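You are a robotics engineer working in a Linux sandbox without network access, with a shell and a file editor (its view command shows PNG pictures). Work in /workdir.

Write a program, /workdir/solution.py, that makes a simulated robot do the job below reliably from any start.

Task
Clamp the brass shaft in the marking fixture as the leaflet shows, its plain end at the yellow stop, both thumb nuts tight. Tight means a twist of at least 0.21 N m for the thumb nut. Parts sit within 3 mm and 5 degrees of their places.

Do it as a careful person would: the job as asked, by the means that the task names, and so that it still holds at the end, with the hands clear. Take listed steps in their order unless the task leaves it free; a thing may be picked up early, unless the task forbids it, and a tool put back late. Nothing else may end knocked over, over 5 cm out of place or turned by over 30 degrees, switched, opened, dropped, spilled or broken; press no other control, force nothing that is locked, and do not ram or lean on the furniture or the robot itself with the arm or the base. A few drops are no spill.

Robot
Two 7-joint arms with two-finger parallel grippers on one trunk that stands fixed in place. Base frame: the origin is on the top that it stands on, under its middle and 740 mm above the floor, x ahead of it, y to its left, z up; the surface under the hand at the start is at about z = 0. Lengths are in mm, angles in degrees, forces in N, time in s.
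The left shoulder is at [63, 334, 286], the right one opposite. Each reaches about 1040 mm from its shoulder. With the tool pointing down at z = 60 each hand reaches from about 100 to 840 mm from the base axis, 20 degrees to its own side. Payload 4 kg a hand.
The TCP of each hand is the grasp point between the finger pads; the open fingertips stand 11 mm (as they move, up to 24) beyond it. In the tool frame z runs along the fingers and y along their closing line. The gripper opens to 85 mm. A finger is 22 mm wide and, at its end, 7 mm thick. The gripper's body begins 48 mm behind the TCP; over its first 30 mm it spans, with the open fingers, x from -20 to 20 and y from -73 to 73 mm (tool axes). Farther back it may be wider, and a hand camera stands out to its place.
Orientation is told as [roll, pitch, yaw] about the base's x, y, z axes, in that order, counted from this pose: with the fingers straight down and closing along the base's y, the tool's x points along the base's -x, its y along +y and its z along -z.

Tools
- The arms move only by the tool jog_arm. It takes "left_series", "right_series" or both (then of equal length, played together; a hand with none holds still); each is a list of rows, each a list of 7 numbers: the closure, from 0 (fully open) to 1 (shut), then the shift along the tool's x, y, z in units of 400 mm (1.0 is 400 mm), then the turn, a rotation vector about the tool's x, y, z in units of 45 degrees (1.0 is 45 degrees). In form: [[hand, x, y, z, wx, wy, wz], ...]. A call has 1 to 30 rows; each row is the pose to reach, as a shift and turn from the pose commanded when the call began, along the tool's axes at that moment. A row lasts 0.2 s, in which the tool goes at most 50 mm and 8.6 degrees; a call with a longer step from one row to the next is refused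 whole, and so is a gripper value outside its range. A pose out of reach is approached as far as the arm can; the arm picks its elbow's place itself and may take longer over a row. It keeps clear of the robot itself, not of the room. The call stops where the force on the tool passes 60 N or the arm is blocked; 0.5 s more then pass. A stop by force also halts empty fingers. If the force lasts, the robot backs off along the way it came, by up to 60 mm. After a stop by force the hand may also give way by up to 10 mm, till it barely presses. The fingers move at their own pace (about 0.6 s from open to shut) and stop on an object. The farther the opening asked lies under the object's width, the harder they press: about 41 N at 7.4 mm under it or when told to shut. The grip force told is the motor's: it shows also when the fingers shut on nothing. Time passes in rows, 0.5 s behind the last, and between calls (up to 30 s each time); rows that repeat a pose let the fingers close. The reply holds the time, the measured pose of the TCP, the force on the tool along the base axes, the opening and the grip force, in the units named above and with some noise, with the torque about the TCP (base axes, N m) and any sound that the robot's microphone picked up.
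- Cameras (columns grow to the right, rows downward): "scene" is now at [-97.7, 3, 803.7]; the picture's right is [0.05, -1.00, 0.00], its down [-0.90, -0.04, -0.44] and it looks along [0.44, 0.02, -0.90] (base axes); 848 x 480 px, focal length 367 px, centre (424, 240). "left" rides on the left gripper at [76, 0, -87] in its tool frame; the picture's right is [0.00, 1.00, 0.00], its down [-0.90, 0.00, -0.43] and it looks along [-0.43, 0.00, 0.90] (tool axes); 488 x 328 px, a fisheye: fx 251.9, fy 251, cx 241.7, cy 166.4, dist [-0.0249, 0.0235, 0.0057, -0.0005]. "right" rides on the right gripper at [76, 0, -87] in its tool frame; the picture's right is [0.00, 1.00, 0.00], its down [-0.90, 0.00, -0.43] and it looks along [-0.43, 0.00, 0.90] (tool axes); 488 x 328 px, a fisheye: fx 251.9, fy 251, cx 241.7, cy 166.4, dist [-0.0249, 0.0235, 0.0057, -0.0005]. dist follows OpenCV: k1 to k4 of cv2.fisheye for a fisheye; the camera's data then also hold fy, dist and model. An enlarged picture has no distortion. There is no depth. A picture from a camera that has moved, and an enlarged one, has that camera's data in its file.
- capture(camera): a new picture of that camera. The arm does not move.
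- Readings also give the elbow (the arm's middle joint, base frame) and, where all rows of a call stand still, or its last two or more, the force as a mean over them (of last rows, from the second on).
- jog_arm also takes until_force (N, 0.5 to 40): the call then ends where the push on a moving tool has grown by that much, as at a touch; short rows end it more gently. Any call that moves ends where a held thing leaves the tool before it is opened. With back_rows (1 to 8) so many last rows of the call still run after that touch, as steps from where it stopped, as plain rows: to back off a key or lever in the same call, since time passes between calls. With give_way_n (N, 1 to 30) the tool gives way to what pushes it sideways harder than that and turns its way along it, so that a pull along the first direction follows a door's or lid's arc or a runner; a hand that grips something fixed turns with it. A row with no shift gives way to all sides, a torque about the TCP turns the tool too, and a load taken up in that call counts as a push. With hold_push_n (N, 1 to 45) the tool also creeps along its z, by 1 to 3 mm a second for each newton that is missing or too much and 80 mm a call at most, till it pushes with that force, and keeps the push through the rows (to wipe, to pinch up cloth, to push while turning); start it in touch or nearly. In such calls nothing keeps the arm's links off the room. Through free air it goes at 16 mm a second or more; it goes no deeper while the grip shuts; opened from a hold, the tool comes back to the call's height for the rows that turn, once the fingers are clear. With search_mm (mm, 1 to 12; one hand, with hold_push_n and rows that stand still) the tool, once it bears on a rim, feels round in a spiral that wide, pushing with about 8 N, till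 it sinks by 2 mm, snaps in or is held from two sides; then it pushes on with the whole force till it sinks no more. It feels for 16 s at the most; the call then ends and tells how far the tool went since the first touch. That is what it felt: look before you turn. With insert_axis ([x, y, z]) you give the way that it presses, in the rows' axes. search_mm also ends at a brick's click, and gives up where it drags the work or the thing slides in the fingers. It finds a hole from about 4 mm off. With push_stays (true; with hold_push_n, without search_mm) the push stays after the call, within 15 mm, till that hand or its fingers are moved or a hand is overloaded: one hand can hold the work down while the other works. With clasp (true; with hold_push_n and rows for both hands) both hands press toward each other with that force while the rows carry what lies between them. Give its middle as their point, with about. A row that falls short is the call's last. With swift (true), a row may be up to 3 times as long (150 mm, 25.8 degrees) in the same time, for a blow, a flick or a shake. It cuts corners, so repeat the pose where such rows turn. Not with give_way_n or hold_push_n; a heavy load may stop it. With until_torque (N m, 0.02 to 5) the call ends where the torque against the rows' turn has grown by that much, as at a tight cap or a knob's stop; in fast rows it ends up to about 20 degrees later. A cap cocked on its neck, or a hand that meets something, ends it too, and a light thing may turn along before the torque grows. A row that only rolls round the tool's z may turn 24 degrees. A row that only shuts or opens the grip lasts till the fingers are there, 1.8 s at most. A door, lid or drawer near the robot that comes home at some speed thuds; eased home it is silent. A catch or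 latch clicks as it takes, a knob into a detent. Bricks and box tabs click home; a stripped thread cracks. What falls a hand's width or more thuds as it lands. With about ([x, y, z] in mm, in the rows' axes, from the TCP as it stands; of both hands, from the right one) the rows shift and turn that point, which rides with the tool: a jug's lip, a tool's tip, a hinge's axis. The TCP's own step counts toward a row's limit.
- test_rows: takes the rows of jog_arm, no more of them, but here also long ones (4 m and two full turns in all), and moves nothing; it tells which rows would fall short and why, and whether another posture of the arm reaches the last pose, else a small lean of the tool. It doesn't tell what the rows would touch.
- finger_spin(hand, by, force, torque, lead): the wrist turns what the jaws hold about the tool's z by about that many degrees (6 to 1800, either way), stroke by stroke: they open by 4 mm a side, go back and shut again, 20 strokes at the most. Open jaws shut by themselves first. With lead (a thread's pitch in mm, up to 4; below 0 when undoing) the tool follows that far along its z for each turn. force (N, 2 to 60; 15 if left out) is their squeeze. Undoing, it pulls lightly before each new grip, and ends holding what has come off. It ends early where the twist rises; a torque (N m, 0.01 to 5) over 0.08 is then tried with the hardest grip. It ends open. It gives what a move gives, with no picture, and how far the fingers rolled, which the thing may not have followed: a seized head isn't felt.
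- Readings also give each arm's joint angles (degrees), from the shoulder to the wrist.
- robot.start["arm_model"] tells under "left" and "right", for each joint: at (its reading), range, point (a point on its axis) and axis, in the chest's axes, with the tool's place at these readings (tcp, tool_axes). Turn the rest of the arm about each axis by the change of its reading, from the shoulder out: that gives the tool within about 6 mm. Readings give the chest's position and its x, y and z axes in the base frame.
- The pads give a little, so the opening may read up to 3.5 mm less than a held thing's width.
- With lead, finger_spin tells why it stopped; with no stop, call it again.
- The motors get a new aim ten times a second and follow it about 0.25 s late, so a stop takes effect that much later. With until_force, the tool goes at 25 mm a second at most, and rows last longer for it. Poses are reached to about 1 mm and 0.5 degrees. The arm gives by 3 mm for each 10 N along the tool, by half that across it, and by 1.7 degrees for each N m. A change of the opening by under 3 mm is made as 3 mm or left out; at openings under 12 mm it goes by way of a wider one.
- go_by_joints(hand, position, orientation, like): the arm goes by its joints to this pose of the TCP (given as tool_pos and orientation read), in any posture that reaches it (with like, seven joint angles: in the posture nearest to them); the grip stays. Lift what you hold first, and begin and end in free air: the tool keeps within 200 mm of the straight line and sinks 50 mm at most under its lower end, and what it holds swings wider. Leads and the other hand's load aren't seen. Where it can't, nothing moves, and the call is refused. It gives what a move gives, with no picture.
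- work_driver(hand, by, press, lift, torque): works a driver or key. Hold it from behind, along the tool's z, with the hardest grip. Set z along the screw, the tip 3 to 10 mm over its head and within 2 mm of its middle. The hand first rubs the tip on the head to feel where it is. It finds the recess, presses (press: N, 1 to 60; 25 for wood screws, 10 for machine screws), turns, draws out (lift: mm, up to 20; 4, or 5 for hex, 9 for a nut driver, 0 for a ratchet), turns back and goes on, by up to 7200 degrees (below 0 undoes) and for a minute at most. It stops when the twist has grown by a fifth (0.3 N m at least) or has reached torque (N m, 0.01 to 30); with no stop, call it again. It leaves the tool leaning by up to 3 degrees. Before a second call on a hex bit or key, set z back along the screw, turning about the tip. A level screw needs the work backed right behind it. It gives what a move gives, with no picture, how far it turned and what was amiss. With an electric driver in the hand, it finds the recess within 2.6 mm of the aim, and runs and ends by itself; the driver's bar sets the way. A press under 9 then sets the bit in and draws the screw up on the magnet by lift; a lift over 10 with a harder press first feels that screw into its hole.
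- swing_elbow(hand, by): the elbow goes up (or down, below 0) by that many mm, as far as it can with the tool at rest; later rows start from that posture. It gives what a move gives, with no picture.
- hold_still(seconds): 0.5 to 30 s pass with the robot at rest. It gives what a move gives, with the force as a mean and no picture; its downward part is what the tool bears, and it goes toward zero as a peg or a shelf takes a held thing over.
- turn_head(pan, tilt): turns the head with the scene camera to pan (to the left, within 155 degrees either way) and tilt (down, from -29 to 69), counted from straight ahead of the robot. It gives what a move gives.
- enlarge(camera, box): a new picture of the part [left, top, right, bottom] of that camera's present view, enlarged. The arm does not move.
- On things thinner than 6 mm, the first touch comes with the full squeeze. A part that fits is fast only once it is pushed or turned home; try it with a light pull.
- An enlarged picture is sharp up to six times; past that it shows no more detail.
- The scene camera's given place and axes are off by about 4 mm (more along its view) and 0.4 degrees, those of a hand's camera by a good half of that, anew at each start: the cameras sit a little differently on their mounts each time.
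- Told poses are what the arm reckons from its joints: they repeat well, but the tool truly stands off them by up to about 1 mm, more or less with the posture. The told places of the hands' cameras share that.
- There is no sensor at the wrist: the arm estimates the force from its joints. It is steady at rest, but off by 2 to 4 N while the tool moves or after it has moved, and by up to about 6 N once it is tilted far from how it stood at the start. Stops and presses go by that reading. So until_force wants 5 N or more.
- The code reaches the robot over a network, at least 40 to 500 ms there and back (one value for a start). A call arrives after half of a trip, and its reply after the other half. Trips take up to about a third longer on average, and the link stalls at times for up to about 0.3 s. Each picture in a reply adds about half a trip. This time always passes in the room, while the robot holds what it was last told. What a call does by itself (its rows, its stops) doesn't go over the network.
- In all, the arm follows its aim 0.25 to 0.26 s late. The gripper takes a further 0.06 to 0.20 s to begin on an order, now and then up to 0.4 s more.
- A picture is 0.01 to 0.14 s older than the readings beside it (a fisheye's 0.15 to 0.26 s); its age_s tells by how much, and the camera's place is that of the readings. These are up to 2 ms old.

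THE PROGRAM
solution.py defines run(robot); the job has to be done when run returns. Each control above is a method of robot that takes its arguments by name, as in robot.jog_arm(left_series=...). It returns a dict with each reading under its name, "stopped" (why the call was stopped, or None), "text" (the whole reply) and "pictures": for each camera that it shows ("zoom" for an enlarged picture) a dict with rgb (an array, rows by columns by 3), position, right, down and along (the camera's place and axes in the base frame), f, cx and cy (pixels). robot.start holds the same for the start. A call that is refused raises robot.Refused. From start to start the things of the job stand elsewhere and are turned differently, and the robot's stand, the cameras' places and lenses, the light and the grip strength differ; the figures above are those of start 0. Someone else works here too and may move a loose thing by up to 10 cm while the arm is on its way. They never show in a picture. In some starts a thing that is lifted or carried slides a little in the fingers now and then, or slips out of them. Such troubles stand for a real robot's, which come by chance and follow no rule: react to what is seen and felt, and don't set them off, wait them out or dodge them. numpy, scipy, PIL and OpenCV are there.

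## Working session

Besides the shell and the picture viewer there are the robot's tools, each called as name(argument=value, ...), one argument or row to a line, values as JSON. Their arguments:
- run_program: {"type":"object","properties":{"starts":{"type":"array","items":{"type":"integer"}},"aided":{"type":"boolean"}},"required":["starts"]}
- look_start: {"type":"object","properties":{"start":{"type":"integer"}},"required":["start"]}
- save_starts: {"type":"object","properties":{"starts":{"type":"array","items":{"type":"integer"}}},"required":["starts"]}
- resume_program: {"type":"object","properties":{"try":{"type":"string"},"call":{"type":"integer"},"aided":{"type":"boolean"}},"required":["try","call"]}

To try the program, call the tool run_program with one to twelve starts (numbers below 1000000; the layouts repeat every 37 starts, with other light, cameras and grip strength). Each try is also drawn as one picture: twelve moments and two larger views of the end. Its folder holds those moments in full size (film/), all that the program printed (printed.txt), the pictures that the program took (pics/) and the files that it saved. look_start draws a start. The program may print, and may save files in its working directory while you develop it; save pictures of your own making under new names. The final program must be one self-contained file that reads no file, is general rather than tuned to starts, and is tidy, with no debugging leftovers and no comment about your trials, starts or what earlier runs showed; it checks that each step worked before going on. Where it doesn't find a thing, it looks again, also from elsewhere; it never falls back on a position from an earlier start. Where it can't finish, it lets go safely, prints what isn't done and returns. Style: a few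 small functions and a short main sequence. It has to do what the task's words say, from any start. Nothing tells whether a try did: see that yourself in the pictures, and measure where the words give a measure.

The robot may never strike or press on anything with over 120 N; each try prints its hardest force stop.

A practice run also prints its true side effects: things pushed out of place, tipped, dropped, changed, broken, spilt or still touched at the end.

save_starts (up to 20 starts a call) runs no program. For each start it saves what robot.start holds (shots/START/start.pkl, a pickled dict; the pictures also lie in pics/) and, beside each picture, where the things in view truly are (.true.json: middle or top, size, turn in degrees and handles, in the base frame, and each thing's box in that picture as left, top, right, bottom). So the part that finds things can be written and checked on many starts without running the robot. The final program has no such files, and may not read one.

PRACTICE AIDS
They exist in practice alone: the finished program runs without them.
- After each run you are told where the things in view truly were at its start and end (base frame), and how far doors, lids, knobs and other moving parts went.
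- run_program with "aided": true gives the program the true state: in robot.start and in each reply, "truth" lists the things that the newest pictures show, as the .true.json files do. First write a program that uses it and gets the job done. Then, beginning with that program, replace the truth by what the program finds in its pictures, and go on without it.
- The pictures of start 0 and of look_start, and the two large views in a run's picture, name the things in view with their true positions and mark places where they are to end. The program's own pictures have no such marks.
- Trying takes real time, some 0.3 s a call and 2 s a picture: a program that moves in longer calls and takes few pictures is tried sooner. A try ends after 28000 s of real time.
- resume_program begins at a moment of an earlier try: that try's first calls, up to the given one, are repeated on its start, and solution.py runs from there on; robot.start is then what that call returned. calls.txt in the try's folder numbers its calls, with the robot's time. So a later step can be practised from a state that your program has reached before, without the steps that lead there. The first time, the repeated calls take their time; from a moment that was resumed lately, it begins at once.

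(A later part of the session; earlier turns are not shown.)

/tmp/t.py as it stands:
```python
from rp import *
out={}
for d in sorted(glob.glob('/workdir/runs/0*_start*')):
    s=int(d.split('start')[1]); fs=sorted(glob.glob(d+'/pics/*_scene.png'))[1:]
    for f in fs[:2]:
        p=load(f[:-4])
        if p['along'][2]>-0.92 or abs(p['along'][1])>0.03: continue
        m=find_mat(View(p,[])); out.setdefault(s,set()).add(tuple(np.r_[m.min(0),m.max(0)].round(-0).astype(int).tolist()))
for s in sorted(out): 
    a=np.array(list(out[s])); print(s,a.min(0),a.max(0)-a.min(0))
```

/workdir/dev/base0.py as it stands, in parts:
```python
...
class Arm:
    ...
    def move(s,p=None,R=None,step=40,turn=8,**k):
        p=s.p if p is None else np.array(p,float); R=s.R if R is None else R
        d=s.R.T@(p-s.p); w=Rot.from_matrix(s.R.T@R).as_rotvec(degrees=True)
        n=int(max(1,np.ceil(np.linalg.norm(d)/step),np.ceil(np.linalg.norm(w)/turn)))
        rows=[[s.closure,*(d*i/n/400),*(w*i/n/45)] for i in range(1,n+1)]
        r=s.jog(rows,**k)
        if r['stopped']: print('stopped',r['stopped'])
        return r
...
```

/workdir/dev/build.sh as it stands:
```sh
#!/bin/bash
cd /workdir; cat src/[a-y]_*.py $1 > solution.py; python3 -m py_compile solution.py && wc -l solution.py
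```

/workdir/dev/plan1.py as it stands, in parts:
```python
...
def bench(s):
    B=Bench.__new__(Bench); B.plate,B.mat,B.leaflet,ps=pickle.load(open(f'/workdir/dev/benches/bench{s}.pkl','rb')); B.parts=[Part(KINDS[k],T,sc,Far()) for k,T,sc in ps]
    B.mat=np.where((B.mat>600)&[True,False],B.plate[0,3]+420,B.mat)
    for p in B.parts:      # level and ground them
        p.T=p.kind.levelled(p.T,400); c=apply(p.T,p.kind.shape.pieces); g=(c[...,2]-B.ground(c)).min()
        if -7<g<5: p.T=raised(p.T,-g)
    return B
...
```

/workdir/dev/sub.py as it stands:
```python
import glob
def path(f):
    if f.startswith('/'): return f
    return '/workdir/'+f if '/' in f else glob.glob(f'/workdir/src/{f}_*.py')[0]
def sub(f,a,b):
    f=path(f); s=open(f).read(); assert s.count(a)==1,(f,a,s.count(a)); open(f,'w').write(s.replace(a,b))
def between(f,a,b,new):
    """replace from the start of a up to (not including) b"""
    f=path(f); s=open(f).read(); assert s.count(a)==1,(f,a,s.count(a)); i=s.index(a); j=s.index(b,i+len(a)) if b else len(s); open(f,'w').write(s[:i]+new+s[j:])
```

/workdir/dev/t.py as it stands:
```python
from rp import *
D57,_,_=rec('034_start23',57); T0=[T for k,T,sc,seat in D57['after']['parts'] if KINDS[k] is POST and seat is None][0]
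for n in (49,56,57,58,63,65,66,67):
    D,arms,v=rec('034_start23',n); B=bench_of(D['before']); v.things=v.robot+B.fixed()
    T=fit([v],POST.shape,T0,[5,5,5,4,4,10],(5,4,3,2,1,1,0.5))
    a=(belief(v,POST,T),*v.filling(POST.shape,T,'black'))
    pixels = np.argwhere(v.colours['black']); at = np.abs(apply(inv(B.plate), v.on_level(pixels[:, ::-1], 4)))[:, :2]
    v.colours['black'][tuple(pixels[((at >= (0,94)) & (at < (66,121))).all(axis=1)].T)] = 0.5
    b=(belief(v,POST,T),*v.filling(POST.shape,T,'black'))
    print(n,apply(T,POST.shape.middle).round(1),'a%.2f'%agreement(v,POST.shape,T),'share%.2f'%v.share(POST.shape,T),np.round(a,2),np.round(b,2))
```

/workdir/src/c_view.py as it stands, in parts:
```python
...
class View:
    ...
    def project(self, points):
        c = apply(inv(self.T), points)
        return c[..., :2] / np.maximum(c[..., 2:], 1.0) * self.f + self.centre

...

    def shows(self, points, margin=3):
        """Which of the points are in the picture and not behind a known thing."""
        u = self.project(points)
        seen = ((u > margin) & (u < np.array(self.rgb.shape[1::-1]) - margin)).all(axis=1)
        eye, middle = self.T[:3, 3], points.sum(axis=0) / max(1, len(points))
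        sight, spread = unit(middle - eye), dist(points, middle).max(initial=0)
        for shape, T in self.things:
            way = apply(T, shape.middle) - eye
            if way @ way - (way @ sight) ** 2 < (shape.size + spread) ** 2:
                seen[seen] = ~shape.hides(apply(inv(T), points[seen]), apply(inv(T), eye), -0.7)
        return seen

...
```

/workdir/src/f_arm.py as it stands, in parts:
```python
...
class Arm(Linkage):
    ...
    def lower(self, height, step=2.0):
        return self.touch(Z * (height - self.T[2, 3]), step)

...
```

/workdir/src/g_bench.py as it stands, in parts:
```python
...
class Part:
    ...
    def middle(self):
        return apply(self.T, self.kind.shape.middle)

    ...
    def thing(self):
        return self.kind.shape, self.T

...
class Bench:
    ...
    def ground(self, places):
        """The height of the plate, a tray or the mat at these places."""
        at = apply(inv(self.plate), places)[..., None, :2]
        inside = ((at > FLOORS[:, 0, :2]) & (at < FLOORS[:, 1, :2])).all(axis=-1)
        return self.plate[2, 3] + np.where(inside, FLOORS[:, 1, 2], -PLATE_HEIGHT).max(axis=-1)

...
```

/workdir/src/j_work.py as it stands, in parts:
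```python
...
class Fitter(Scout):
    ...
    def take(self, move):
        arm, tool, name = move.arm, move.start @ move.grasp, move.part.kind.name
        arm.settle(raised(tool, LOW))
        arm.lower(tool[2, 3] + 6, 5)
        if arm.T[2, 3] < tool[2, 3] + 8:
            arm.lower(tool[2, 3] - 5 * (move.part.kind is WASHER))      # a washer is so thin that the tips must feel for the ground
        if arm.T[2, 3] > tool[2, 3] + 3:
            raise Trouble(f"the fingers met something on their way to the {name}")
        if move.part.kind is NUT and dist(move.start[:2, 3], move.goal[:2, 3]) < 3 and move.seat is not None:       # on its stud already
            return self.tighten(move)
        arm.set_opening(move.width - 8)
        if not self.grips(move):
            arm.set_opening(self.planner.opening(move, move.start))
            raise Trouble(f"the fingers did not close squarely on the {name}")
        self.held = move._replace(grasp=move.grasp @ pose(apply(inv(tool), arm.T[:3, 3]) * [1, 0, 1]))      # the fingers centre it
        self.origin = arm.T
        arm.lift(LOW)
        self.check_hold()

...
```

run_program(
  starts=[0],
  aided=true,
)

```text
start 0: the program ran to its end; ended at 3 s after 1 calls; force stops 0; side effects: none; picture: runs/035_start0/film.png
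truly, at the start (base frame, mm): end stop middle [171.0, 252.0, 26.0], turned -96.0 degrees; turned brass shaft middle [422.0, -191.0, 13.0], turned -11.0 degrees; vee block middle [440.0, 423.0, 21.0], turned -107.0 degrees; heel post middle [401.0, 84.0, 27.0], turned 159.0 degrees; clamp strap middle [172.0, -291.0, 8.0], turned 52.0 degrees; thick washer middle [308.0, -83.0, 9.0], turned -80.0 degrees; vee block middle [127.0, 182.0, 21.0], turned -139.0 degrees; heel post middle [459.0, 216.0, 27.0], turned 153.0 degrees; clamp strap middle [434.0, 17.0, 8.0], turned -33.0 degrees; thick washer middle [265.0, -119.0, 9.0], turned -88.0 degrees; thumb nut middle [317.0, -190.0, 14.0], turned 104.0 degrees; thumb nut middle [304.0, -300.0, 8.0], turned -134.0 degrees; leaflet middle [601.0, 118.0, 133.0], turned -93.0 degrees
truly, at the end (base frame, mm): end stop middle [171.0, 252.0, 26.0], turned -96.0 degrees; turned brass shaft middle [422.0, -191.0, 13.0], turned -11.0 degrees; vee block middle [440.0, 423.0, 21.0], turned -107.0 degrees; heel post middle [401.0, 84.0, 27.0], turned 159.0 degrees; clamp strap middle [172.0, -291.0, 8.0], turned 52.0 degrees; thick washer middle [308.0, -83.0, 9.0], turned -80.0 degrees; vee block middle [127.0, 182.0, 21.0], turned -139.0 degrees; heel post middle [459.0, 216.0, 27.0], turned 153.0 degrees; clamp strap middle [434.0, 17.0, 8.0], turned -33.0 degrees; thick washer middle [265.0, -119.0, 9.0], turned -88.0 degrees; thumb nut middle [317.0, -190.0, 14.0], turned 104.0 degrees; thumb nut middle [304.0, -300.0, 8.0], turned -134.0 degrees; leaflet middle [601.0, 118.0, 133.0], turned -93.0 degrees
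{'stopped': 'the jaws are shut, and hold nothing', 'clock': 2.8, 'chest position': [0.0, 0.0, 285.8], 'chest axes': [[1.0, 0.0, 0.0], [0.0, 1.0, 0.0], [0.0, 0.0, 1.0]], 'head pan, tilt': [2.7, 64.1], 'fingers rolled': 0.0, 'strokes': 0, 'truth': [{'name': 'end stop', 'centre': [171.0, 252.0, 26.0], 'size': [20.0, 40.0, 51.0], 'yaw': -96.0, 'tilt': 0, 'foot_top_z': [0.0, 51.0]}, {'name': 'turned brass shaft', 'centre': [422.0, -191.0, 13.0], 'size': [148.0, 24.0, 24.0], 'yaw': -11.0, 'tilt': 1, 'foot_top_z': [0.0, 26.0]}, {'name': 'vee block', 'centre': [440.0, 423.0, 21.0], 'size': [20.0, 40.0, 41.0], 'yaw': -107.0, 'tilt': 0, 'foot_top_z': [0.0, 41.0]}, {'name': 'heel post', 'centre': [401.0, 84.0, 27.0], 'size': [18.0, 18.0, 54.0], 'yaw': 159.0, 'tilt': 0, 'foot_top_z': [0.0, 54.0]}, {'name': 'clamp strap', 'centre': [172.0, -291.0, 8.0], 'size': [22.0, 81.0, 15.0], 'yaw': 52.0, 'tilt': 0, 'foot_top_z': [0.0, 15.0]}, {'name': 'thick washer', 'centre': [308.0, -83.0, 9.0], 'size': [22.0, 22.0, 5.0], 'yaw': -80.0, 'tilt': 0, 'foot_top_z': [6.0, 11.0]}, {'name': 'vee block', 'centre': [127.0, 182.0, 21.0], 'size': [20.0, 40.0, 41.0], 'yaw': -139.0, 'tilt': 0, 'foot_top_z': [0.0, 41.0]}, {'name': 'heel post', 'centre': [459.0, 216.0, 27.0], 'size': [18.0, 18.0, 54.0], 'yaw': 153.0, 'tilt': 0, 'foot_top_z': [0.0, 54.0]}, {'name': 'clamp strap', 'centre': [434.0, 17.0, 8.0], 'size': [22.0, 81.0, 15.0], 'yaw': -33.0, 'tilt': 0, 'foot_top_z': [0.0, 15.0]}, {'name': 'thick washer', 'centre': [265.0, -119.0, 9.0], 'size': [22.0, 22.0, 5.0], 'yaw': -88.0, 'tilt': 0, 'foot_top_z': [6.0, 11.0]}, {'name': 'thumb nut', 'centre': [317.0, -190.0, 14.0], 'size': [28.0, 28.0, 15.0], 'yaw': 104.0, 'tilt': 0, 'foot_top_z': [6.0, 21.0]}, {'name': 'thumb nut', 'centre': [304.0, -300.0, 8.0],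 'size': [28.0, 28.0, 15.0], 'yaw': -134.0, 'tilt': 0, 'foot_top_z': [0.0, 15.0]}, {'name': 'leaflet', 'centre': [601.0, 118.0, 133.0], 'size': [420.0, 193.0, 265.0], 'yaw': -93.0, 'tilt': 0, 'foot_top_z': [0.0, 265.0]}]}
```

```bash
cd /workdir; dev/py - <<'E'
from sub import *
sub('c','''    def shows(self, points, margin=3):
        """Which of the points are in the picture and not behind a known thing."""
        u = self.project(points)
        seen = ((u > margin) & (u < np.array(self.rgb.shape[1::-1]) - margin)).all(axis=1)
''','''    def shows(self, points):
        """Which of the points are in the picture and not behind a known thing."""
        if len(points) > 4000:
            return np.concatenate([self.shows(some) for some in np.array_split(points, len(points) // 2000)])
        u = self.project(points)
        seen = ((u > 3) & (u < np.array(self.rgb.shape[1::-1]) - 3)).all(axis=1)
''')
E
grep -n "shows(" src/*.py | grep -v "def shows" | cut -c1-170; cd dev; ./py t.py; cd ..; dev/build.sh "src/z_main.py dev/debug.py"
```

```text
src/c_view.py:40:            return np.concatenate([self.shows(some) for some in np.array_split(points, len(points) // 2000)])
src/c_view.py:54:        return self.shows(apply(T, points[points[:, 2] >= shape.foot])).mean()
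src/c_view.py:59:        seen = np.ones(len(points), bool) if anywhere else self.shows(apply(T, points))
src/c_view.py:92:        seen = self.shows(apply(T, points + (eye - points) * shape.size / dist(eye, shape.middle)))
src/c_view.py:105:            found.append(self.has("grey", apply(T, points[self.shows(apply(T, points)) & ~shape.hides(points, eye)])))
src/d_things.py:169:    behind = on_mat(mat, places, 10) & view.shows(places) & (x > 110)
src/d_things.py:179:    spots = spots[view.shows(view.on_level(spots, 22))]
['103716', '103476']
rec [76, 98] 0.2 ['220020', '220020']
(973, 1920, 3)
colours [119, 221] 0.2 ['338204', '338204']
edges [176, 269] 0.3 ['433660', '433660']
plate [176, 247] 2.9 ['481220', '434596']
leaf [176, 238] 0.6 ['481220', '434864']
spot [197, 281] 20.2 ['481220', '435304']
plan [199, 208] 0.8 ['481220', '436364']
aside [201, 228] 1.1 ['481220', '436512']
aside [201, 232] 0.9 ['481220', '436536']
aside [203, 232] 1.6 ['481220', '436652']
1773 solution.py
```

run_program(
  starts=[11,12,13,15,17,18,19,20,22],
  aided=true,
)

```text
start 11: the simulator could not run this start; take another

start 12: the simulator could not run this start; take another

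start 13: the simulator could not run this start; take another

start 15: the simulator could not run this start; take another

start 17: the simulator could not run this start; take another

start 18: the program did not end by itself; ended at 45 s after 34 calls; force stops 0; side effects: none; picture: runs/036_start18/film.png
truly, at the start (base frame, mm): end stop middle [200.0, 189.0, 26.0], turned -28.0 degrees; turned brass shaft middle [292.0, -269.0, 18.0], turned 0.0 degrees; vee block middle [491.0, 334.0, 21.0], turned -39.0 degrees; heel post middle [485.0, 394.0, 27.0], turned 137.0 degrees; clamp strap middle [171.0, -102.0, 8.0], turned -155.0 degrees; thick washer middle [267.0, -96.0, 9.0], turned -78.0 degrees; vee block middle [158.0, 351.0, 21.0], turned 99.0 degrees; heel post middle [338.0, 242.0, 27.0], turned 90.0 degrees; clamp strap middle [432.0, -198.0, 8.0], turned -103.0 degrees; thick washer middle [281.0, -169.0, 9.0], turned -81.0 degrees; thumb nut middle [213.0, -221.0, 8.0], turned 47.0 degrees; thumb nut middle [253.0, -335.0, 8.0], turned -123.0 degrees; leaflet middle [503.0, 79.0, 133.0], turned -86.0 degrees
truly, at the end (base frame, mm): end stop middle [200.0, 189.0, 26.0], turned -28.0 degrees; turned brass shaft middle [292.0, -269.0, 18.0], turned 0.0 degrees; vee block middle [491.0, 334.0, 21.0], turned -39.0 degrees; heel post middle [485.0, 394.0, 27.0], turned 137.0 degrees; clamp strap middle [171.0, -102.0, 8.0], turned -155.0 degrees; thick washer middle [267.0, -96.0, 9.0], turned -78.0 degrees; vee block middle [158.0, 351.0, 21.0], turned 99.0 degrees; heel post middle [338.0, 242.0, 27.0], turned 90.0 degrees; clamp strap middle [432.0, -198.0, 8.0], turned -103.0 degrees; thick washer middle [281.0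, -169.0, 9.0], turned -81.0 degrees; thumb nut middle [213.0, -221.0, 8.0], turned 47.0 degrees; thumb nut middle [253.0, -335.0, 8.0], turned -123.0 degrees

start 19: the simulator could not run this start; take another

start 20: the program ran to its end; ended at 2234 s after 1048 calls; force stops 0; side effects: none; picture: runs/036_start20/film.png
truly, at the start (base frame, mm): end stop middle [165.0, 136.0, 10.0], turned -154.0 degrees; turned brass shaft middle [295.0, -188.0, 18.0], turned 110.0 degrees; vee block middle [227.0, 410.0, 21.0], turned -95.0 degrees; heel post middle [64.0, 187.0, 27.0], turned 26.0 degrees; clamp strap middle [367.0, -394.0, 8.0], turned -133.0 degrees; thick washer middle [213.0, -197.0, 9.0], turned -91.0 degrees; vee block middle [384.0, 16.0, 21.0], turned -93.0 degrees; heel post middle [52.0, 84.0, 27.0], turned 53.0 degrees; clamp strap middle [468.0, -283.0, 8.0], turned 74.0 degrees; thick washer middle [205.0, -237.0, 18.0], turned -90.0 degrees; thumb nut middle [161.0, -236.0, 8.0], turned -36.0 degrees; thumb nut middle [231.0, -325.0, 14.0], turned 77.0 degrees; leaflet middle [533.0, 22.0, 133.0], turned -87.0 degrees
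truly, at the end (base frame, mm): end stop middle [230.0, -81.0, 33.0], turned -90.0 degrees; turned brass shaft middle [230.0, 3.0, 49.0], turned -90.0 degrees; vee block middle [230.0, 45.0, 28.0], turned 90.0 degrees; heel post middle [292.0, 45.0, 34.0], turned 25.0 degrees; clamp strap middle [261.0, -55.0, 68.0], turned -90.0 degrees; thick washer middle [259.0, -55.0, 78.0], turned -92.0 degrees; vee block middle [230.0, -55.0, 28.0], turned -90.0 degrees; clamp strap middle [262.0, 45.0, 68.0], turned -90.0 degrees; thick washer middle [259.0, 45.0, 78.0], turned 136.0 degrees; thumb nut middle [259.0, 45.0, 88.0], turned -85.0 degrees; thumb nut middle [259.0, -55.0, 88.0], turned 13.0 degrees
Trying again: the washer has shifted too far in the fingers.
Trying again: the washer has shifted too far in the fingers.
Trying again: the washer has shifted too far in the fingers.
Trying again: the washer has shifted too far in the fingers.
Trying again: the washer has shifted too far in the fingers.
Trying again: the washer has shifted too far in the fingers.
Trying again: the washer has shifted too far in the fingers.
Trying again: the washer has shifted too far in the fingers.
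The shaft is clamped and both thumb nuts are tight.

start 22: the simulator could not run this start; take another
```

```bash
cd /workdir; n=$(grep -m1 "FILL washer" runs/036_start20/log.txt | sed -E 's/.*c([0-9]+)\].*/\1/'); dev/lf 036_start20 $n 1050 210 "touch|_spot " | head -120
```

```text
c417 confirm strap(261.8 45.6 70.2 T0 s0.92) SEATED TRUE[ 0.2 -0.6 -2.2]T0
c417 FILL washer
c417 plan washer(214.0 -196.5 9.2 T0 s0.78) seat left w22 c3.8 L0/0 TRUE[-1. -0.5 -0.2]T0
c430 plan washer(213.9 -196.3 9.6 T0 s1.00) seat left w22 c2.3 L0/0 TRUE[-0.9 -0.7 -0.6]T0
c434 plan washer(213.7 -196.5 9.6 T0 s1.07) seat left w22 c2.3 L0/0 TRUE[-0.7 -0.5 -0.6]T0
c444 v069_hold slip (0.1 -1.7 -0.4 | 0 0 0) a0.94 w21.8 washer(214.4 -194.7 51.7 T0 s1.07) seat left w22 c0.6 L0/0 TRUE[-0.4 -0.3 -0.7]T0
c448 v070_hold slip (0.2 0 0.4 | 0 0 0) a0.90 w21.8 plate (1.1 -0.7 0.6 | 0 0 0.1) washer(259.2 -54.8 132.6 T0 s1.07) seat left w22 c0.6 L0/0 TRUE[-0.2 -0.2 -0.6]T0
c451 v071_hold slip (0.0 -0.1 0 | 0 0 -0.1) a0.96 w21.8 plate (0.4 -0.1 0.1 | 0 0 0) washer(260.4 -55.5 103.4 T0 s1.07) seat left w22 c0.6 L0/0 TRUE[-1.4 -0.5 -1.4]T0
c460 confirm washer(259.8 -55.0 80.9 T0 s1.01) loose (0.4 0.5 -8.0 | 0 0 -120.0) TRUE[-0.8 0. -2.9]T0
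c460 FILL washer
c460 plan washer(203.3 -235.5 9.7 T0 s1.07) seat left w22 c3.7 L0/0 TRUE[ 1.7 -1.5 8.3]T0
c466 plan washer(203.9 -234.5 14.3 T22 s1.00) seat left w22 c2.2 L7/15 TRUE[ 1.1 -2.5 3.7]T0
c472 plan washer(204.5 -235.8 17.4 T0 s1.10) seat left w22 c1.5 L0/0 TRUE[ 0.5 -1.2 0.6]T0
c482 v075_hold slip (0.9 -1.9 -1.4 | 0 0 0) a1.00 w21.1 washer(206.2 -234.9 62.5 T0 s1.10) seat left w22 c1.5 L0/0 TRUE[-0.2 -1.1 -1.5]T0
c482 PRINT Trying again: the washer has shifted too far in the fingers.
c512 surveyed; leaflet (441.5 17.8 0 | 0 0 2.7) [[533.0, 22.0, 133.0]]
c512 plan washer(205.6 -236.5 16.2 T0 s0.92) seat right w22 c2.9 L22/23 TRUE[ 0.4 -0.5 1.8]T0
c518 plan washer(206.4 -235.8 17.4 T0 s0.72) seat right w22 c2.1 L23/23 TRUE[-0.4 -1.2 0.6]T0
c522 plan washer(206.5 -235.8 17.3 T0 s1.00) seat right w22 c2.1 L23/23 TRUE[-0.5 -1.2 0.7]T0
c532 v082_hold slip (-0.3 -0.8 0.2 | 0.2 0 -0.2) a0.99 w21.8 washer(205.0 -235.2 61.2 T0 s1.00) seat right w22 c2.1 L22/22 TRUE[ 0. -0.8 -0.2]T1
c532 PRINT Trying again: the washer has shifted too far in the fingers.
c559 surveyed; leaflet (441.5 17.8 0 | 0 0 2.7) [[533.0, 22.0, 133.0]]
c559 plan washer(203.9 -235.6 15.7 T0 s0.98) seat left w22 c3.4 L0/0 TRUE[ 1.1 -1.4 2.3]T0
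c569 plan washer(209.1 -238.1 10.5 T0 s0.64) seat left w22 c3.3 L0/0 TRUE[-4.1 1.1 7.5]T0
c573 plan washer(206.4 -238.8 18.3 T0 s0.86) seat left w22 c2.5 L0/0 TRUE[-1.4 1.8 -0.3]T0
c578 plan washer(206.1 -238.1 19.6 T0 s0.92) seat left w22 c2.0 L0/0 TRUE[-1.1 1.1 -1.6]T0
c586 v090_hold slip (-0.1 -2.0 -0.3 | 0 0 0) a1.04 w21.5 washer(208.1 -238.6 64.8 T0 s0.92) seat left w22 c2.0 L0/0 TRUE[-1.1 0.6 -1.8]T1
c586 PRINT Trying again: the washer has shifted too far in the fingers.
c616 surveyed; leaflet (441.5 17.8 0 | 0 0 2.7) [[533.0, 22.0, 133.0]]
c616 plan washer(204.8 -236.1 16.2 T0 s0.99) seat left w22 c3.8 L0/0 TRUE[ 0.2 -0.9 1.8]T0
c626 plan washer(201.9 -238.1 14.5 T23 s0.73) seat left w22 c3.6 L8/15 TRUE[3.1 1.1 3.5]T0
c632 plan washer(204.3 -237.3 19.4 T0 s0.96) seat left w22 c2.7 L7/8 TRUE[ 0.7 0.3 -1.4]T0
c640 v097_hold slip (0.2 -0.4 0.8 | 0.1 0 0) a0.91 w21.5 washer(203.7 -236.8 62.9 T0 s0.96) seat left w22 c4.6 L7/7 TRUE[ 1.3 -0.2 -0.9]T1
c644 v098_hold slip (-0.3 -0.5 -0.3 | 0.1 0 0) a1.10 w21.5 plate (-0.8 0.2 0 | 0 0 0.1) washer(260.1 45.5 134.9 T0 s0.96) seat left w22 c4.6 L7/7 TRUE[ 0.9 -0.5 -0.9]T1
c644 PRINT Trying again: the washer has shifted too far in the fingers.
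c673 surveyed; leaflet (440.6 18.1 0 | 0 0 2.7) [[533.0, 22.0, 133.0]]
c673 plan washer(204.1 -235.9 15.9 T0 s1.01) seat right w22 c4.1 L30/30 TRUE[ 0.9 -1.1 2.1]T0
c679 plan washer(205.2 -236.3 16.4 T0 s0.96) seat right w22 c3.2 L30/30 TRUE[-0.2 -0.7 1.6]T0
c683 plan washer(205.3 -236.3 16.4 T0 s1.13) seat right w22 c3.2 L30/30 TRUE[-0.3 -0.7 1.6]T0
c689 v105_hold slip (0.3 -0.1 -1.4 | 0.1 0 -0.2) a1.03 w21.5 washer(205.3 -236.4 60.9 T0 s1.13) seat right w22 c5.1 L30/30 TRUE[-1.3 0.4 0.1]T0
c693 v106_hold slip (-0.3 -0.8 0.7 | 0 -0.1 -0.1) a1.02 w21.5 plate (2.8 0.8 0 | 0 0 -0.1) washer(259.9 45.8 133.2 T0 s1.13) seat right w22 c5.1 L30/30 TRUE[-0.9 -0.8 -0.2]T0
c693 PRINT Trying again: the washer has shifted too far in the fingers.
c721 surveyed; leaflet (443.4 18.7 0 | 0 0 2.7) [[533.0, 22.0, 133.0]]
c721 plan washer(204.3 -235.5 15.6 T0 s0.98) seat left w22 c4.3 L0/0 TRUE[ 1.7 -1.5 2.4]T0
c731 plan washer(209.3 -238.4 10.5 T0 s0.65) seat left w22 c4.8 L0/0 TRUE[-3.3 1.4 7.5]T0
c737 plan washer(205.8 -239.4 17.9 T0 s0.83) seat left w22 c3.6 L8/8 TRUE[0.2 2.4 0.1]T0
c745 plan washer(204.1 -237.7 18.8 T0 s1.03) seat left w22 c3.5 L0/0 TRUE[ 1.9 0.7 -0.8]T0
c751 plan washer(204.4 -237.1 19.7 T0 s0.99) seat left w22 c3.1 L0/0 TRUE[ 1.6 0.1 -1.7]T0
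c761 v115_hold slip (-0.3 -0.4 0.5 | 0.1 0 0) a0.85 w21.5 washer(204.5 -238.1 64.0 T0 s0.99) seat left w22 c4.9 L0/0 TRUE[ 1.5 0.1 -1. ]T2
c765 v116_hold slip (0.4 -0.3 0.1 | 0.2 0 0) a1.02 w21.5 plate (-3.2 -0.9 -0.3 | 0 0 0.1) washer(262.2 47.1 132.7 T0 s0.99) seat left w22 c4.9 L0/0 TRUE[ 0.8 -0.1 -0.7]T1
c768 v117_hold slip (-0.3 0.2 -0.3 | 0.2 0.1 0) a0.96 w21.5 plate (0.1 -0.3 -0.1 | 0 0 0) washer(259.1 44.6 103.8 T0 s0.99) seat left w22 c5.9 L0/0 TRUE[-0.1 0.4 -0.8]T1
c774 v118_hold slip (-1.4 -0.4 -0.1 | 0.1 0 0) a0.93 w21.5 plate (1.3 -1.5 0.1 | 0 0 0.1) washer(260.2 44.8 102.7 T0 s0.99) seat left w22 c5.9 L1/1 TRUE[-1.2 1.2 -1.7]T1
c774 PRINT Trying again: the washer has shifted too far in the fingers.
c807 surveyed; leaflet (441.4 16.6 0 | 0 0 2.8) [[533.0, 22.0, 133.0]]
c807 plan washer(203.6 -235.0 15.7 T0 s0.99) seat right w22 c4.8 L30/30 TRUE[ 1.4 -2. 2.3]T0
c813 plan washer(204.8 -235.8 15.4 T0 s0.95) seat right w22 c4.0 L30/30 TRUE[ 0.2 -1.2 2.6]T0
c817 plan washer(206.0 -236.4 17.5 T0 s1.13) seat right w22 c3.8 L23/23 TRUE[-1. -0.6 0.5]T0
c822 plan washer(204.5 -234.9 17.7 T0 s1.07) seat right w22 c4.1 L23/23 TRUE[ 0.5 -2.1 0.3]T0
c827 plan washer(204.1 -235.1 17.6 T0 s1.07) seat right w22 c4.0 L23/23 TRUE[ 0.9 -1.9 0.4]T0
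c837 v127_hold slip (-0.4 -1.1 0.5 | 0.1 0.1 0) a1.00 w21.1 washer(202.5 -235.7 62.1 T0 s1.07) seat right w22 c4.0 L23/23 TRUE[ 0.5 -1.3 -0.1]T0
c837 PRINT Trying again: the washer has shifted too far in the fingers.
c866 surveyed; leaflet (441.4 16.5 0 | 0 0 2.8) [[533.0, 22.0, 133.0]]
c866 plan washer(203.0 -235.8 15.8 T0 s0.98) seat left w22 c5.0 L0/0 TRUE[ 1. -1.2 2.2]T0
c876 plan washer(204.1 -239.3 18.3 T0 s0.66) seat left w22 c4.0 L0/0 TRUE[-0.1 2.3 -0.3]T0
c883 plan washer(202.9 -237.4 18.5 T0 s1.02) seat left w22 c4.0 L0/0 TRUE[ 1.1 0.4 -0.5]T0
c894 v134_hold slip (0.2 -0.8 -0.1 | 0.1 0 0) a1.02 w21.5 washer(201.9 -237.7 62.9 T0 s1.02) seat left w22 c4.0 L0/0 TRUE[ 1.1 -0.3 -0.9]T1
c894 PRINT Trying again: the washer has shifted too far in the fingers.
c924 surveyed; leaflet (441.4 16.6 0 | 0 0 2.8) [[533.0, 22.0, 133.0]]
c924 plan washer(203.1 -236.3 15.6 T0 s0.99) seat right w22 c5.0 L30/30 TRUE[ 0.9 -1.7 2.4]T0
c930 plan washer(204.2 -236.5 15.8 T0 s0.96) seat right w22 c4.3 L30/30 TRUE[-0.2 -1.5 2.2]T0
c934 plan washer(204.5 -236.8 16.2 T0 s1.10) seat right w22 c4.3 L30/30 TRUE[-0.5 -1.2 1.8]T0
c940 v141_hold slip (0.6 0.1 -2.4 | 0.1 0 -0.1) a1.04 w21.1 washer(205.3 -237.3 61.3 T0 s1.10) seat right w22 c6.1 L30/30 TRUE[-2.3 0.3 -0.3]T1
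c946 v142_hold slip (1.5 -0.4 -0.8 | 0 0 0.1) a1.05 w21.1 plate (-3.6 1.9 -0.2 | 0 0 -0.2) washer(258.4 42.7 133.0 T0 s1.10) seat right w22 c4.6 L30/30 TRUE[ 1.6 0.3 -1. ]T1
c949 v143_hold slip (-0.4 -0.1 0 | 0.1 0 -0.1) a0.93 w21.1 plate (0.5 0.2 0 | 0 0 -0.1) washer(257.2 45.5 103.6 T0 s1.10) seat right w22 c4.6 L30/30 TRUE[ 1.8 -0.5 -0.6]T1
c958 confirm washer(257.3 45.8 80.3 T0 s0.84) loose (-0.4 0.2 -8.2 | 0 0 -0.8) TRUE[ 1.7 -0.8 -2.3]T0
c958 FILL thumb nut
c958 plan nut(232.3 -325.9 15.2 T0 s0.98) seat left w27 c2.6 L0/0 TRUE[-1.3 0.9 -1.2]T0
c971 plan nut(232.1 -325.1 14.9 T0 s0.79) seat left w27 c1.5 L0/0 TRUE[-1.1 0.1 -0.9]T0
c976 plan nut(232.1 -325.4 15.0 T0 s0.77) seat left w27 c1.5 L0/0 TRUE[-1.1 0.4 -1. ]T0
c987 v147_hold slip (1.0 -1.6 -1.3 | 0 0.1 -0.1) a0.80 w27.4 nut(233.0 -326.3 60.9 T0 s0.77) seat left w27 c0.7 L0/0 TRUE[-1. 1.3 -2.9]T0
c992 v148_hold slip (-0.3 -0.1 0.2 | 0 0 0) a0.71 w27.4 plate (3.1 -1.0 0.3 | 0 0 0.2) nut(258.1 -54.4 137.4 T0 s0.77) seat left w27 c0.6 L0/0 TRUE[-1.1 1.4 -2.4]T0
c995 v149_hold slip (0.2 0 -0.2 | -0.1 0 0) a0.68 w27.4 plate (-0.2 -0.3 0.2 | 0 0 0) nut(260.8 -55.4 108.2 T0 s0.77) seat left w27 c0.7 L0/0 TRUE[-0.8 1.4 -2.2]T1
c997 finger_spin stopped: None | fingers rolled: 880.0 strokes: 6 [258.4, -55.9, 113.8] [162.2, -558.7, 329.7]
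c997 spin 900 0.3 left 5.1
c998 finger_spin stopped: None | fingers rolled: 900.0 strokes: 6 [258.8, -56.1, 111.4] [162.1, -558.7, 329.7]
c998 spin 900 0.3 left 2.7
c1000 finger_spin stopped: None | fingers rolled: 350.0 strokes: 3 [258.9, -56.0, 108.3] [162.2, -558.7, 329.7]
c1000 spin 350 0.3 left -0.4
c1001 finger_spin stopped: the twist at the wrist rose to the torque asked for | fingers rolled: 73.0 strokes: 3 [259.1, -55.8, 108.0] [162.2, -558.7, 329.7]
c1001 spin 300 0.3 left -0.7
c1005 confirm nut(260.2 -56.6 90.9 T0 s0.00) SEATED TRUE[-1.2 1.6 -2.9]T0
c1005 FILL thumb nut
c1005 plan nut(160.9 -235.9 8.9 T0 s0.84) seat left w27 c2.4 L0/0 TRUE[-0.9 -0.1 -0.9]T0
c1010 plan nut(159.1 -235.4 9.4 T0 s0.77) seat left w27 c1.2 L0/0 TRUE[ 0.9 -0.6 -1.4]T0
c1014 plan nut(159.4 -235.6 9.5 T0 s0.86) seat left w27 c1.2 L0/0 TRUE[ 0.6 -0.4 -1.5]T0
c1024 v153_hold slip (1.0 -1.0 -1.0 | 0 0 0) a0.87 w27.8 nut(159.8 -234.4 55.0 T0 s0.86) seat left w27 c0.7 L0/0 TRUE[ 0.2 -0.6 -3. ]T1
c1028 v154_hold slip (-0.3 0.1 0.5 | 0.1 0 0) a0.84 w27.8 plate (-0.8 2.0 -0.2 | 0 0 0) nut(260.6 43.4 138.8 T0 s0.86) seat left w27 c0.6 L0/0 TRUE[-0.6 -0.4 -2.8]T0
c1031 v155_hold slip (0.5 -0.3 -0.2 | -0.1 0 0) a0.80 w27.8 plate (0.1 0 -0.2 | 0 0 0) nut(259.2 44.6 108.0 T0 s0.86) seat left w27 c0.6 L0/0 TRUE[-1.2 -0.6 -2. ]T0
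c1037 finger_spin stopped: None | fingers rolled: 900.0 strokes: 6 [258.6, 44.4, 113.9] [162.2, -558.7, 329.7]
c1037 spin 900 0.3 left 5.5
c1038 finger_spin stopped: None | fingers rolled: 820.0 strokes: 6 [258.8, 45.1, 111.2] [162.1, -558.7, 329.7]
c1038 spin 900 0.3 left 2.8
c1040 finger_spin stopped: the twist at the wrist rose to the torque asked for | fingers rolled: 467.0 strokes: 5 [259.4, 44.8, 108.8] [162.2, -558.7, 329.7]
c1040 spin 503 0.3 left 0.4
c1044 confirm nut(260.9 43.8 90.6 T0 s0.00) SEATED TRUE[-1.9 1.2 -2.6]T0
c1044 PRINT The shaft is clamped and both thumb nuts are tight.
c1048 end real 3833 cpu 429 ['551456', '215196']
```

```bash
cd /workdir; dev/py - <<'E'
from sub import *
sub('j','''        arm, tool, name = move.arm, move.start @ move.grasp, move.part.kind.name
''','''        arm, tool, name = move.arm, move.start @ move.grasp, move.part.kind.name
        thin = move.part.middle[2] - self.bench.ground(move.part.middle) < 6 and move.part.kind is WASHER
''')
sub('j','''            arm.lower(tool[2, 3] - 5 * (move.part.kind is WASHER))      # a washer is so thin that the tips must feel for the ground''','''            arm.lower(tool[2, 3] - 5 * thin)      # for a washer that lies flat, the tips must feel for the ground''')
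E
rm -rf runs/036_start{11,12,13,15,17,19,22}; dev/build.sh "src/z_main.py dev/debug.py"
```

```text
1774 solution.py
```

run_program(
  starts=[11,12,13,15,17,18],
  aided=true,
)

```text
start 11: the program ran to its end; ended at 1300 s after 607 calls; force stops 0; side effects: none; picture: runs/037_start11/film.png
truly, at the start (base frame, mm): end stop middle [161.0, 191.0, 26.0], turned 126.0 degrees; turned brass shaft middle [371.0, -144.0, 17.0], turned 35.0 degrees; vee block middle [423.0, 387.0, 21.0], turned -153.0 degrees; heel post middle [385.0, 221.0, 9.0], turned -167.0 degrees; clamp strap middle [387.0, -44.0, 8.0], turned -92.0 degrees; thick washer middle [269.0, -79.0, 13.0], turned -70.0 degrees; vee block middle [152.0, 246.0, 21.0], turned 92.0 degrees; heel post middle [442.0, 115.0, 27.0], turned -144.0 degrees; clamp strap middle [198.0, -121.0, 8.0], turned 16.0 degrees; thick washer middle [276.0, -167.0, 9.0], turned -89.0 degrees; thumb nut middle [250.0, -223.0, 14.0], turned 149.0 degrees; thumb nut middle [292.0, -314.0, 8.0], turned 41.0 degrees; leaflet middle [573.0, 134.0, 133.0], turned -92.0 degrees
truly, at the end (base frame, mm): end stop middle [280.0, 19.0, 33.0], turned 90.0 degrees; turned brass shaft middle [280.0, 102.0, 49.0], turned -90.0 degrees; vee block middle [280.0, 45.0, 28.0], turned 90.0 degrees; heel post middle [343.0, 145.0, 34.0], turned 123.0 degrees; clamp strap middle [311.0, 45.0, 68.0], turned -90.0 degrees; thick washer middle [309.0, 45.0, 78.0], turned -59.0 degrees; vee block middle [280.0, 145.0, 28.0], turned 90.0 degrees; heel post middle [342.0, 45.0, 34.0], turned 156.0 degrees; clamp strap middle [312.0, 145.0, 68.0], turned -90.0 degrees; thick washer middle [309.0, 145.0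, 78.0], turned -90.0 degrees; thumb nut middle [309.0, 45.0, 88.0], turned 104.0 degrees; thumb nut middle [309.0, 145.0, 88.0], turned -7.0 degrees
The shaft is clamped and both thumb nuts are tight.

start 12: the program ran to its end; ended at 2667 s after 1312 calls; force stops 0; side effects: none; picture: runs/037_start12/film.png
truly, at the start (base frame, mm): end stop middle [82.0, 220.0, 26.0], turned -65.0 degrees; turned brass shaft middle [275.0, -313.0, 23.0], turned -90.0 degrees; vee block middle [360.0, 50.0, 21.0], turned 14.0 degrees; heel post middle [165.0, 51.0, 27.0], turned -84.0 degrees; clamp strap middle [370.0, -344.0, 8.0], turned -84.0 degrees; thick washer middle [226.0, -246.0, 9.0], turned -86.0 degrees; vee block middle [316.0, 341.0, 21.0], turned -149.0 degrees; heel post middle [64.0, 170.0, 27.0], turned 89.0 degrees; clamp strap middle [96.0, -73.0, 8.0], turned 73.0 degrees; thick washer middle [221.0, -314.0, 9.0], turned -92.0 degrees; thumb nut middle [141.0, -339.0, 8.0], turned -23.0 degrees; thumb nut middle [254.0, -449.0, 8.0], turned -109.0 degrees; leaflet middle [551.0, -73.0, 133.0], turned -92.0 degrees
truly, at the end (base frame, mm): end stop middle [230.0, -131.0, 33.0], turned -90.0 degrees; turned brass shaft middle [230.0, -48.0, 49.0], turned -90.0 degrees; vee block middle [230.0, -105.0, 28.0], turned -90.0 degrees; heel post middle [293.0, -5.0, 34.0], turned -85.0 degrees; clamp strap middle [261.0, -5.0, 68.0], turned -90.0 degrees; thick washer middle [259.0, -105.0, 78.0], turned -89.0 degrees; vee block middle [230.0, -5.0, 28.0], turned 90.0 degrees; heel post middle [292.0, -105.0, 34.0], turned 66.0 degrees; clamp strap middle [262.0, -105.0, 68.0], turned -90.0 degrees; thick washer middle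 [259.0, -5.0, 78.0], turned -106.0 degrees; thumb nut middle [259.0, -5.0, 88.0], turned -76.0 degrees; thumb nut middle [259.0, -105.0, 88.0], turned 87.0 degrees
Trying again: the left arm did not arrive (stopped in row 4 (left hand): the held thing left the tool; the commanded pose is now the measured one).
Trying again: the right arm did not arrive (stopped in row 7 (right hand): the held thing left the tool; the commanded pose is now the measured one).
Trying again: the left arm did not arrive (stopped in row 14 (left hand): the held thing left the tool; the commanded pose is now the measured one).
Trying again: the right arm did not arrive (stopped in row 16 (right hand): the held thing left the tool; the commanded pose is now the measured one).
Trying again: no way was found to bring the thumb nut to its place.
The shaft is clamped and both thumb nuts are tight.

start 13: the program ran to its end; ended at 1955 s after 1091 calls; force stops 0; side effects: none; picture: runs/037_start13/film.png
truly, at the start (base frame, mm): end stop middle [227.0, -100.0, 26.0], turned 12.0 degrees; turned brass shaft middle [296.0, -336.0, 12.0], turned -1.0 degrees; vee block middle [88.0, -63.0, 21.0], turned 31.0 degrees; heel post middle [413.0, -13.0, 27.0], turned -133.0 degrees; clamp strap middle [287.0, -599.0, 8.0], turned -109.0 degrees; thick washer middle [255.0, -381.0, 18.0], turned -90.0 degrees; vee block middle [410.0, 181.0, 21.0], turned -64.0 degrees; heel post middle [230.0, -167.0, 27.0], turned 113.0 degrees; clamp strap middle [180.0, -555.0, 8.0], turned -27.0 degrees; thick washer middle [303.0, -403.0, 9.0], turned -86.0 degrees; thumb nut middle [212.0, -443.0, 8.0], turned -14.0 degrees; thumb nut middle [239.0, -513.0, 14.0], turned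 -148.0 degrees; leaflet middle [562.0, -170.0, 133.0], turned -94.0 degrees
truly, at the end (base frame, mm): end stop middle [280.0, -280.0, 33.0], turned -90.0 degrees; turned brass shaft middle [196.0, -224.0, 33.0], turned -30.0 degrees; vee block middle [280.0, -155.0, 28.0], turned -90.0 degrees; heel post middle [342.0, -255.0, 34.0], turned -103.0 degrees; clamp strap middle [287.0, -599.0, 8.0], turned -109.0 degrees; thick washer middle [255.0, -381.0, 18.0], turned -90.0 degrees; vee block middle [280.0, -255.0, 28.0], turned -91.0 degrees; heel post middle [342.0, -155.0, 34.0], turned 113.0 degrees; clamp strap middle [180.0, -555.0, 8.0], turned -27.0 degrees; thick washer middle [303.0, -403.0, 9.0], turned -86.0 degrees; thumb nut middle [212.0, -443.0, 8.0], turned -14.0 degrees; thumb nut middle [239.0, -513.0, 14.0], turned -148.0 degrees; leaflet middle [562.0, -170.0, 133.0], turned -94.0 degrees
Trying again: the shaft is not in the fingers as it was taken.
Trying again: no way was found to bring the shaft to its place.
Trying again: the shaft could not be made out.
Trying again: no way was found to bring the shaft to its place.
Trying again: no way was found to bring the shaft to its place.
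Trying again: no way was found to bring the shaft to its place.
Trying again: no way was found to bring the shaft to its place.
Trying again: no way was found to bring the shaft to its place.
Trying again: no way was found to bring the shaft to its place.
Trying again: no way was found to bring the shaft to its place.
CRASH {trouble}.")
    ~~~~~^^^^^^^^^^^^^^^^^^^^^^^^^^^^^
  File "solution.py", line 1751, in print
    if STATE['troubles']==globals().get('MAXT',10): raise KeyError('too many troubles')
                                                    ^^^^^^^^^^^^^^^^^^^^^^^^^^^^^^^^^^^
KeyError: 'too many troubles'

start 15: the program ran to its end; ended at 1377 s after 689 calls; force stops 0; side effects: none; picture: runs/037_start15/film.png
truly, at the start (base frame, mm): end stop middle [126.0, 7.0, 26.0], turned -165.0 degrees; turned brass shaft middle [275.0, -213.0, 23.0], turned -90.0 degrees; vee block middle [372.0, 339.0, 21.0], turned -154.0 degrees; heel post middle [122.0, 89.0, 27.0], turned 93.0 degrees; clamp strap middle [369.0, -155.0, 8.0], turned -5.0 degrees; thick washer middle [214.0, -149.0, 9.0], turned -94.0 degrees; vee block middle [16.0, 211.0, 21.0], turned 70.0 degrees; heel post middle [169.0, -90.0, 27.0], turned 111.0 degrees; clamp strap middle [447.0, -242.0, 8.0], turned -110.0 degrees; thick washer middle [205.0, -187.0, 18.0], turned -90.0 degrees; thumb nut middle [123.0, -217.0, 8.0], turned -150.0 degrees; thumb nut middle [141.0, -300.0, 8.0], turned -172.0 degrees; leaflet middle [508.0, 75.0, 133.0], turned -91.0 degrees
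truly, at the end (base frame, mm): end stop middle [230.0, -31.0, 33.0], turned 90.0 degrees; turned brass shaft middle [230.0, 53.0, 49.0], turned -90.0 degrees; vee block middle [230.0, -5.0, 28.0], turned -90.0 degrees; heel post middle [292.0, 95.0, 34.0], turned 93.0 degrees; clamp strap middle [261.0, 96.0, 68.0], turned -90.0 degrees; thick washer middle [259.0, 95.0, 78.0], turned -89.0 degrees; vee block middle [230.0, 95.0, 28.0], turned -90.0 degrees; heel post middle [292.0, -5.0, 34.0], turned 111.0 degrees; clamp strap middle [261.0, -5.0, 68.0], turned -90.0 degrees; thumb nut middle [259.0, -5.0, 88.0], turned 170.0 degrees; thumb nut middle [259.0, 95.0, 88.0], turned -78.0 degrees
Trying again: the right arm did not arrive (stopped in row 4 (right hand): the held thing left the tool; the commanded pose is now the measured one).
Trying again: the thumb nut is not in the fingers as it was taken.
Trying again: the right arm did not arrive (stopped in row 7 (right hand): the held thing left the tool; the commanded pose is now the measured one).
The shaft is clamped and both thumb nuts are tight.

start 17: the program ran to its end; ended at 1315 s after 569 calls; force stops 0; side effects: none; picture: runs/037_start17/film.png
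truly, at the start (base frame, mm): end stop middle [144.0, 276.0, 26.0], turned -51.0 degrees; turned brass shaft middle [275.0, -313.0, 23.0], turned -90.0 degrees; vee block middle [372.0, 157.0, 21.0], turned -26.0 degrees; heel post middle [348.0, 92.0, 27.0], turned 123.0 degrees; clamp strap middle [439.0, -304.0, 8.0], turned 176.0 degrees; thick washer middle [234.0, -236.0, 9.0], turned -79.0 degrees; vee block middle [147.0, 154.0, 21.0], turned -25.0 degrees; heel post middle [126.0, -10.0, 27.0], turned -59.0 degrees; clamp strap middle [313.0, -439.0, 8.0], turned 87.0 degrees; thick washer middle [232.0, -285.0, 9.0], turned -82.0 degrees; thumb nut middle [140.0, -259.0, 8.0], turned -118.0 degrees; thumb nut middle [225.0, -333.0, 14.0], turned 57.0 degrees; leaflet middle [529.0, -19.0, 133.0], turned -87.0 degrees
truly, at the end (base frame, mm): end stop middle [230.0, -131.0, 33.0], turned -90.0 degrees; turned brass shaft middle [230.0, -48.0, 49.0], turned -90.0 degrees; vee block middle [230.0, -105.0, 28.0], turned -90.0 degrees; heel post middle [293.0, -105.0, 34.0], turned 124.0 degrees; clamp strap middle [261.0, -105.0, 68.0], turned -90.0 degrees; thick washer middle [259.0, -105.0, 78.0], turned -77.0 degrees; vee block middle [230.0, -5.0, 28.0], turned -90.0 degrees; heel post middle [293.0, -5.0, 34.0], turned -58.0 degrees; clamp strap middle [262.0, -5.0, 68.0], turned -90.0 degrees; thick washer middle [259.0, -6.0, 78.0], turned -78.0 degrees; thumb nut middle [259.0, -5.0, 88.0], turned 137.0 degrees; thumb nut middle [259.0, -105.0, 88.0], turned 2.0 degrees
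Trying again: the right arm did not arrive (stopped in row 7 (right hand): the held thing left the tool; the commanded pose is now the measured one).
The shaft is clamped and both thumb nuts are tight.

start 18: the program ran to its end; ended at 1086 s after 491 calls; force stops 0; side effects: none; picture: runs/037_start18/film.png
truly, at the start (base frame, mm): end stop middle [200.0, 189.0, 26.0], turned -28.0 degrees; turned brass shaft middle [292.0, -269.0, 18.0], turned 0.0 degrees; vee block middle [491.0, 334.0, 21.0], turned -39.0 degrees; heel post middle [485.0, 394.0, 27.0], turned 137.0 degrees; clamp strap middle [171.0, -102.0, 8.0], turned -155.0 degrees; thick washer middle [267.0, -96.0, 9.0], turned -78.0 degrees; vee block middle [158.0, 351.0, 21.0], turned 99.0 degrees; heel post middle [338.0, 242.0, 27.0], turned 90.0 degrees; clamp strap middle [432.0, -198.0, 8.0], turned -103.0 degrees; thick washer middle [281.0, -169.0, 9.0], turned -81.0 degrees; thumb nut middle [213.0, -221.0, 8.0], turned 47.0 degrees; thumb nut middle [253.0, -335.0, 8.0], turned -123.0 degrees; leaflet middle [503.0, 79.0, 133.0], turned -86.0 degrees
truly, at the end (base frame, mm): end stop middle [280.0, 19.0, 33.0], turned -90.0 degrees; turned brass shaft middle [280.0, 103.0, 49.0], turned -90.0 degrees; vee block middle [280.0, 45.0, 28.0], turned -90.0 degrees; heel post middle [342.0, 45.0, 34.0], turned 138.0 degrees; clamp strap middle [312.0, 44.0, 68.0], turned -90.0 degrees; thick washer middle [309.0, 144.0, 78.0], turned -75.0 degrees; vee block middle [280.0, 145.0, 28.0], turned 90.0 degrees; heel post middle [343.0, 145.0, 34.0], turned 90.0 degrees; clamp strap middle [312.0, 145.0, 68.0], turned -90.0 degrees; thick washer middle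 [309.0, 45.0, 78.0], turned -75.0 degrees; thumb nut middle [309.0, 145.0, 88.0], turned 3.0 degrees; thumb nut middle [309.0, 45.0, 88.0], turned -161.0 degrees
The shaft is clamped and both thumb nuts are tight.
```

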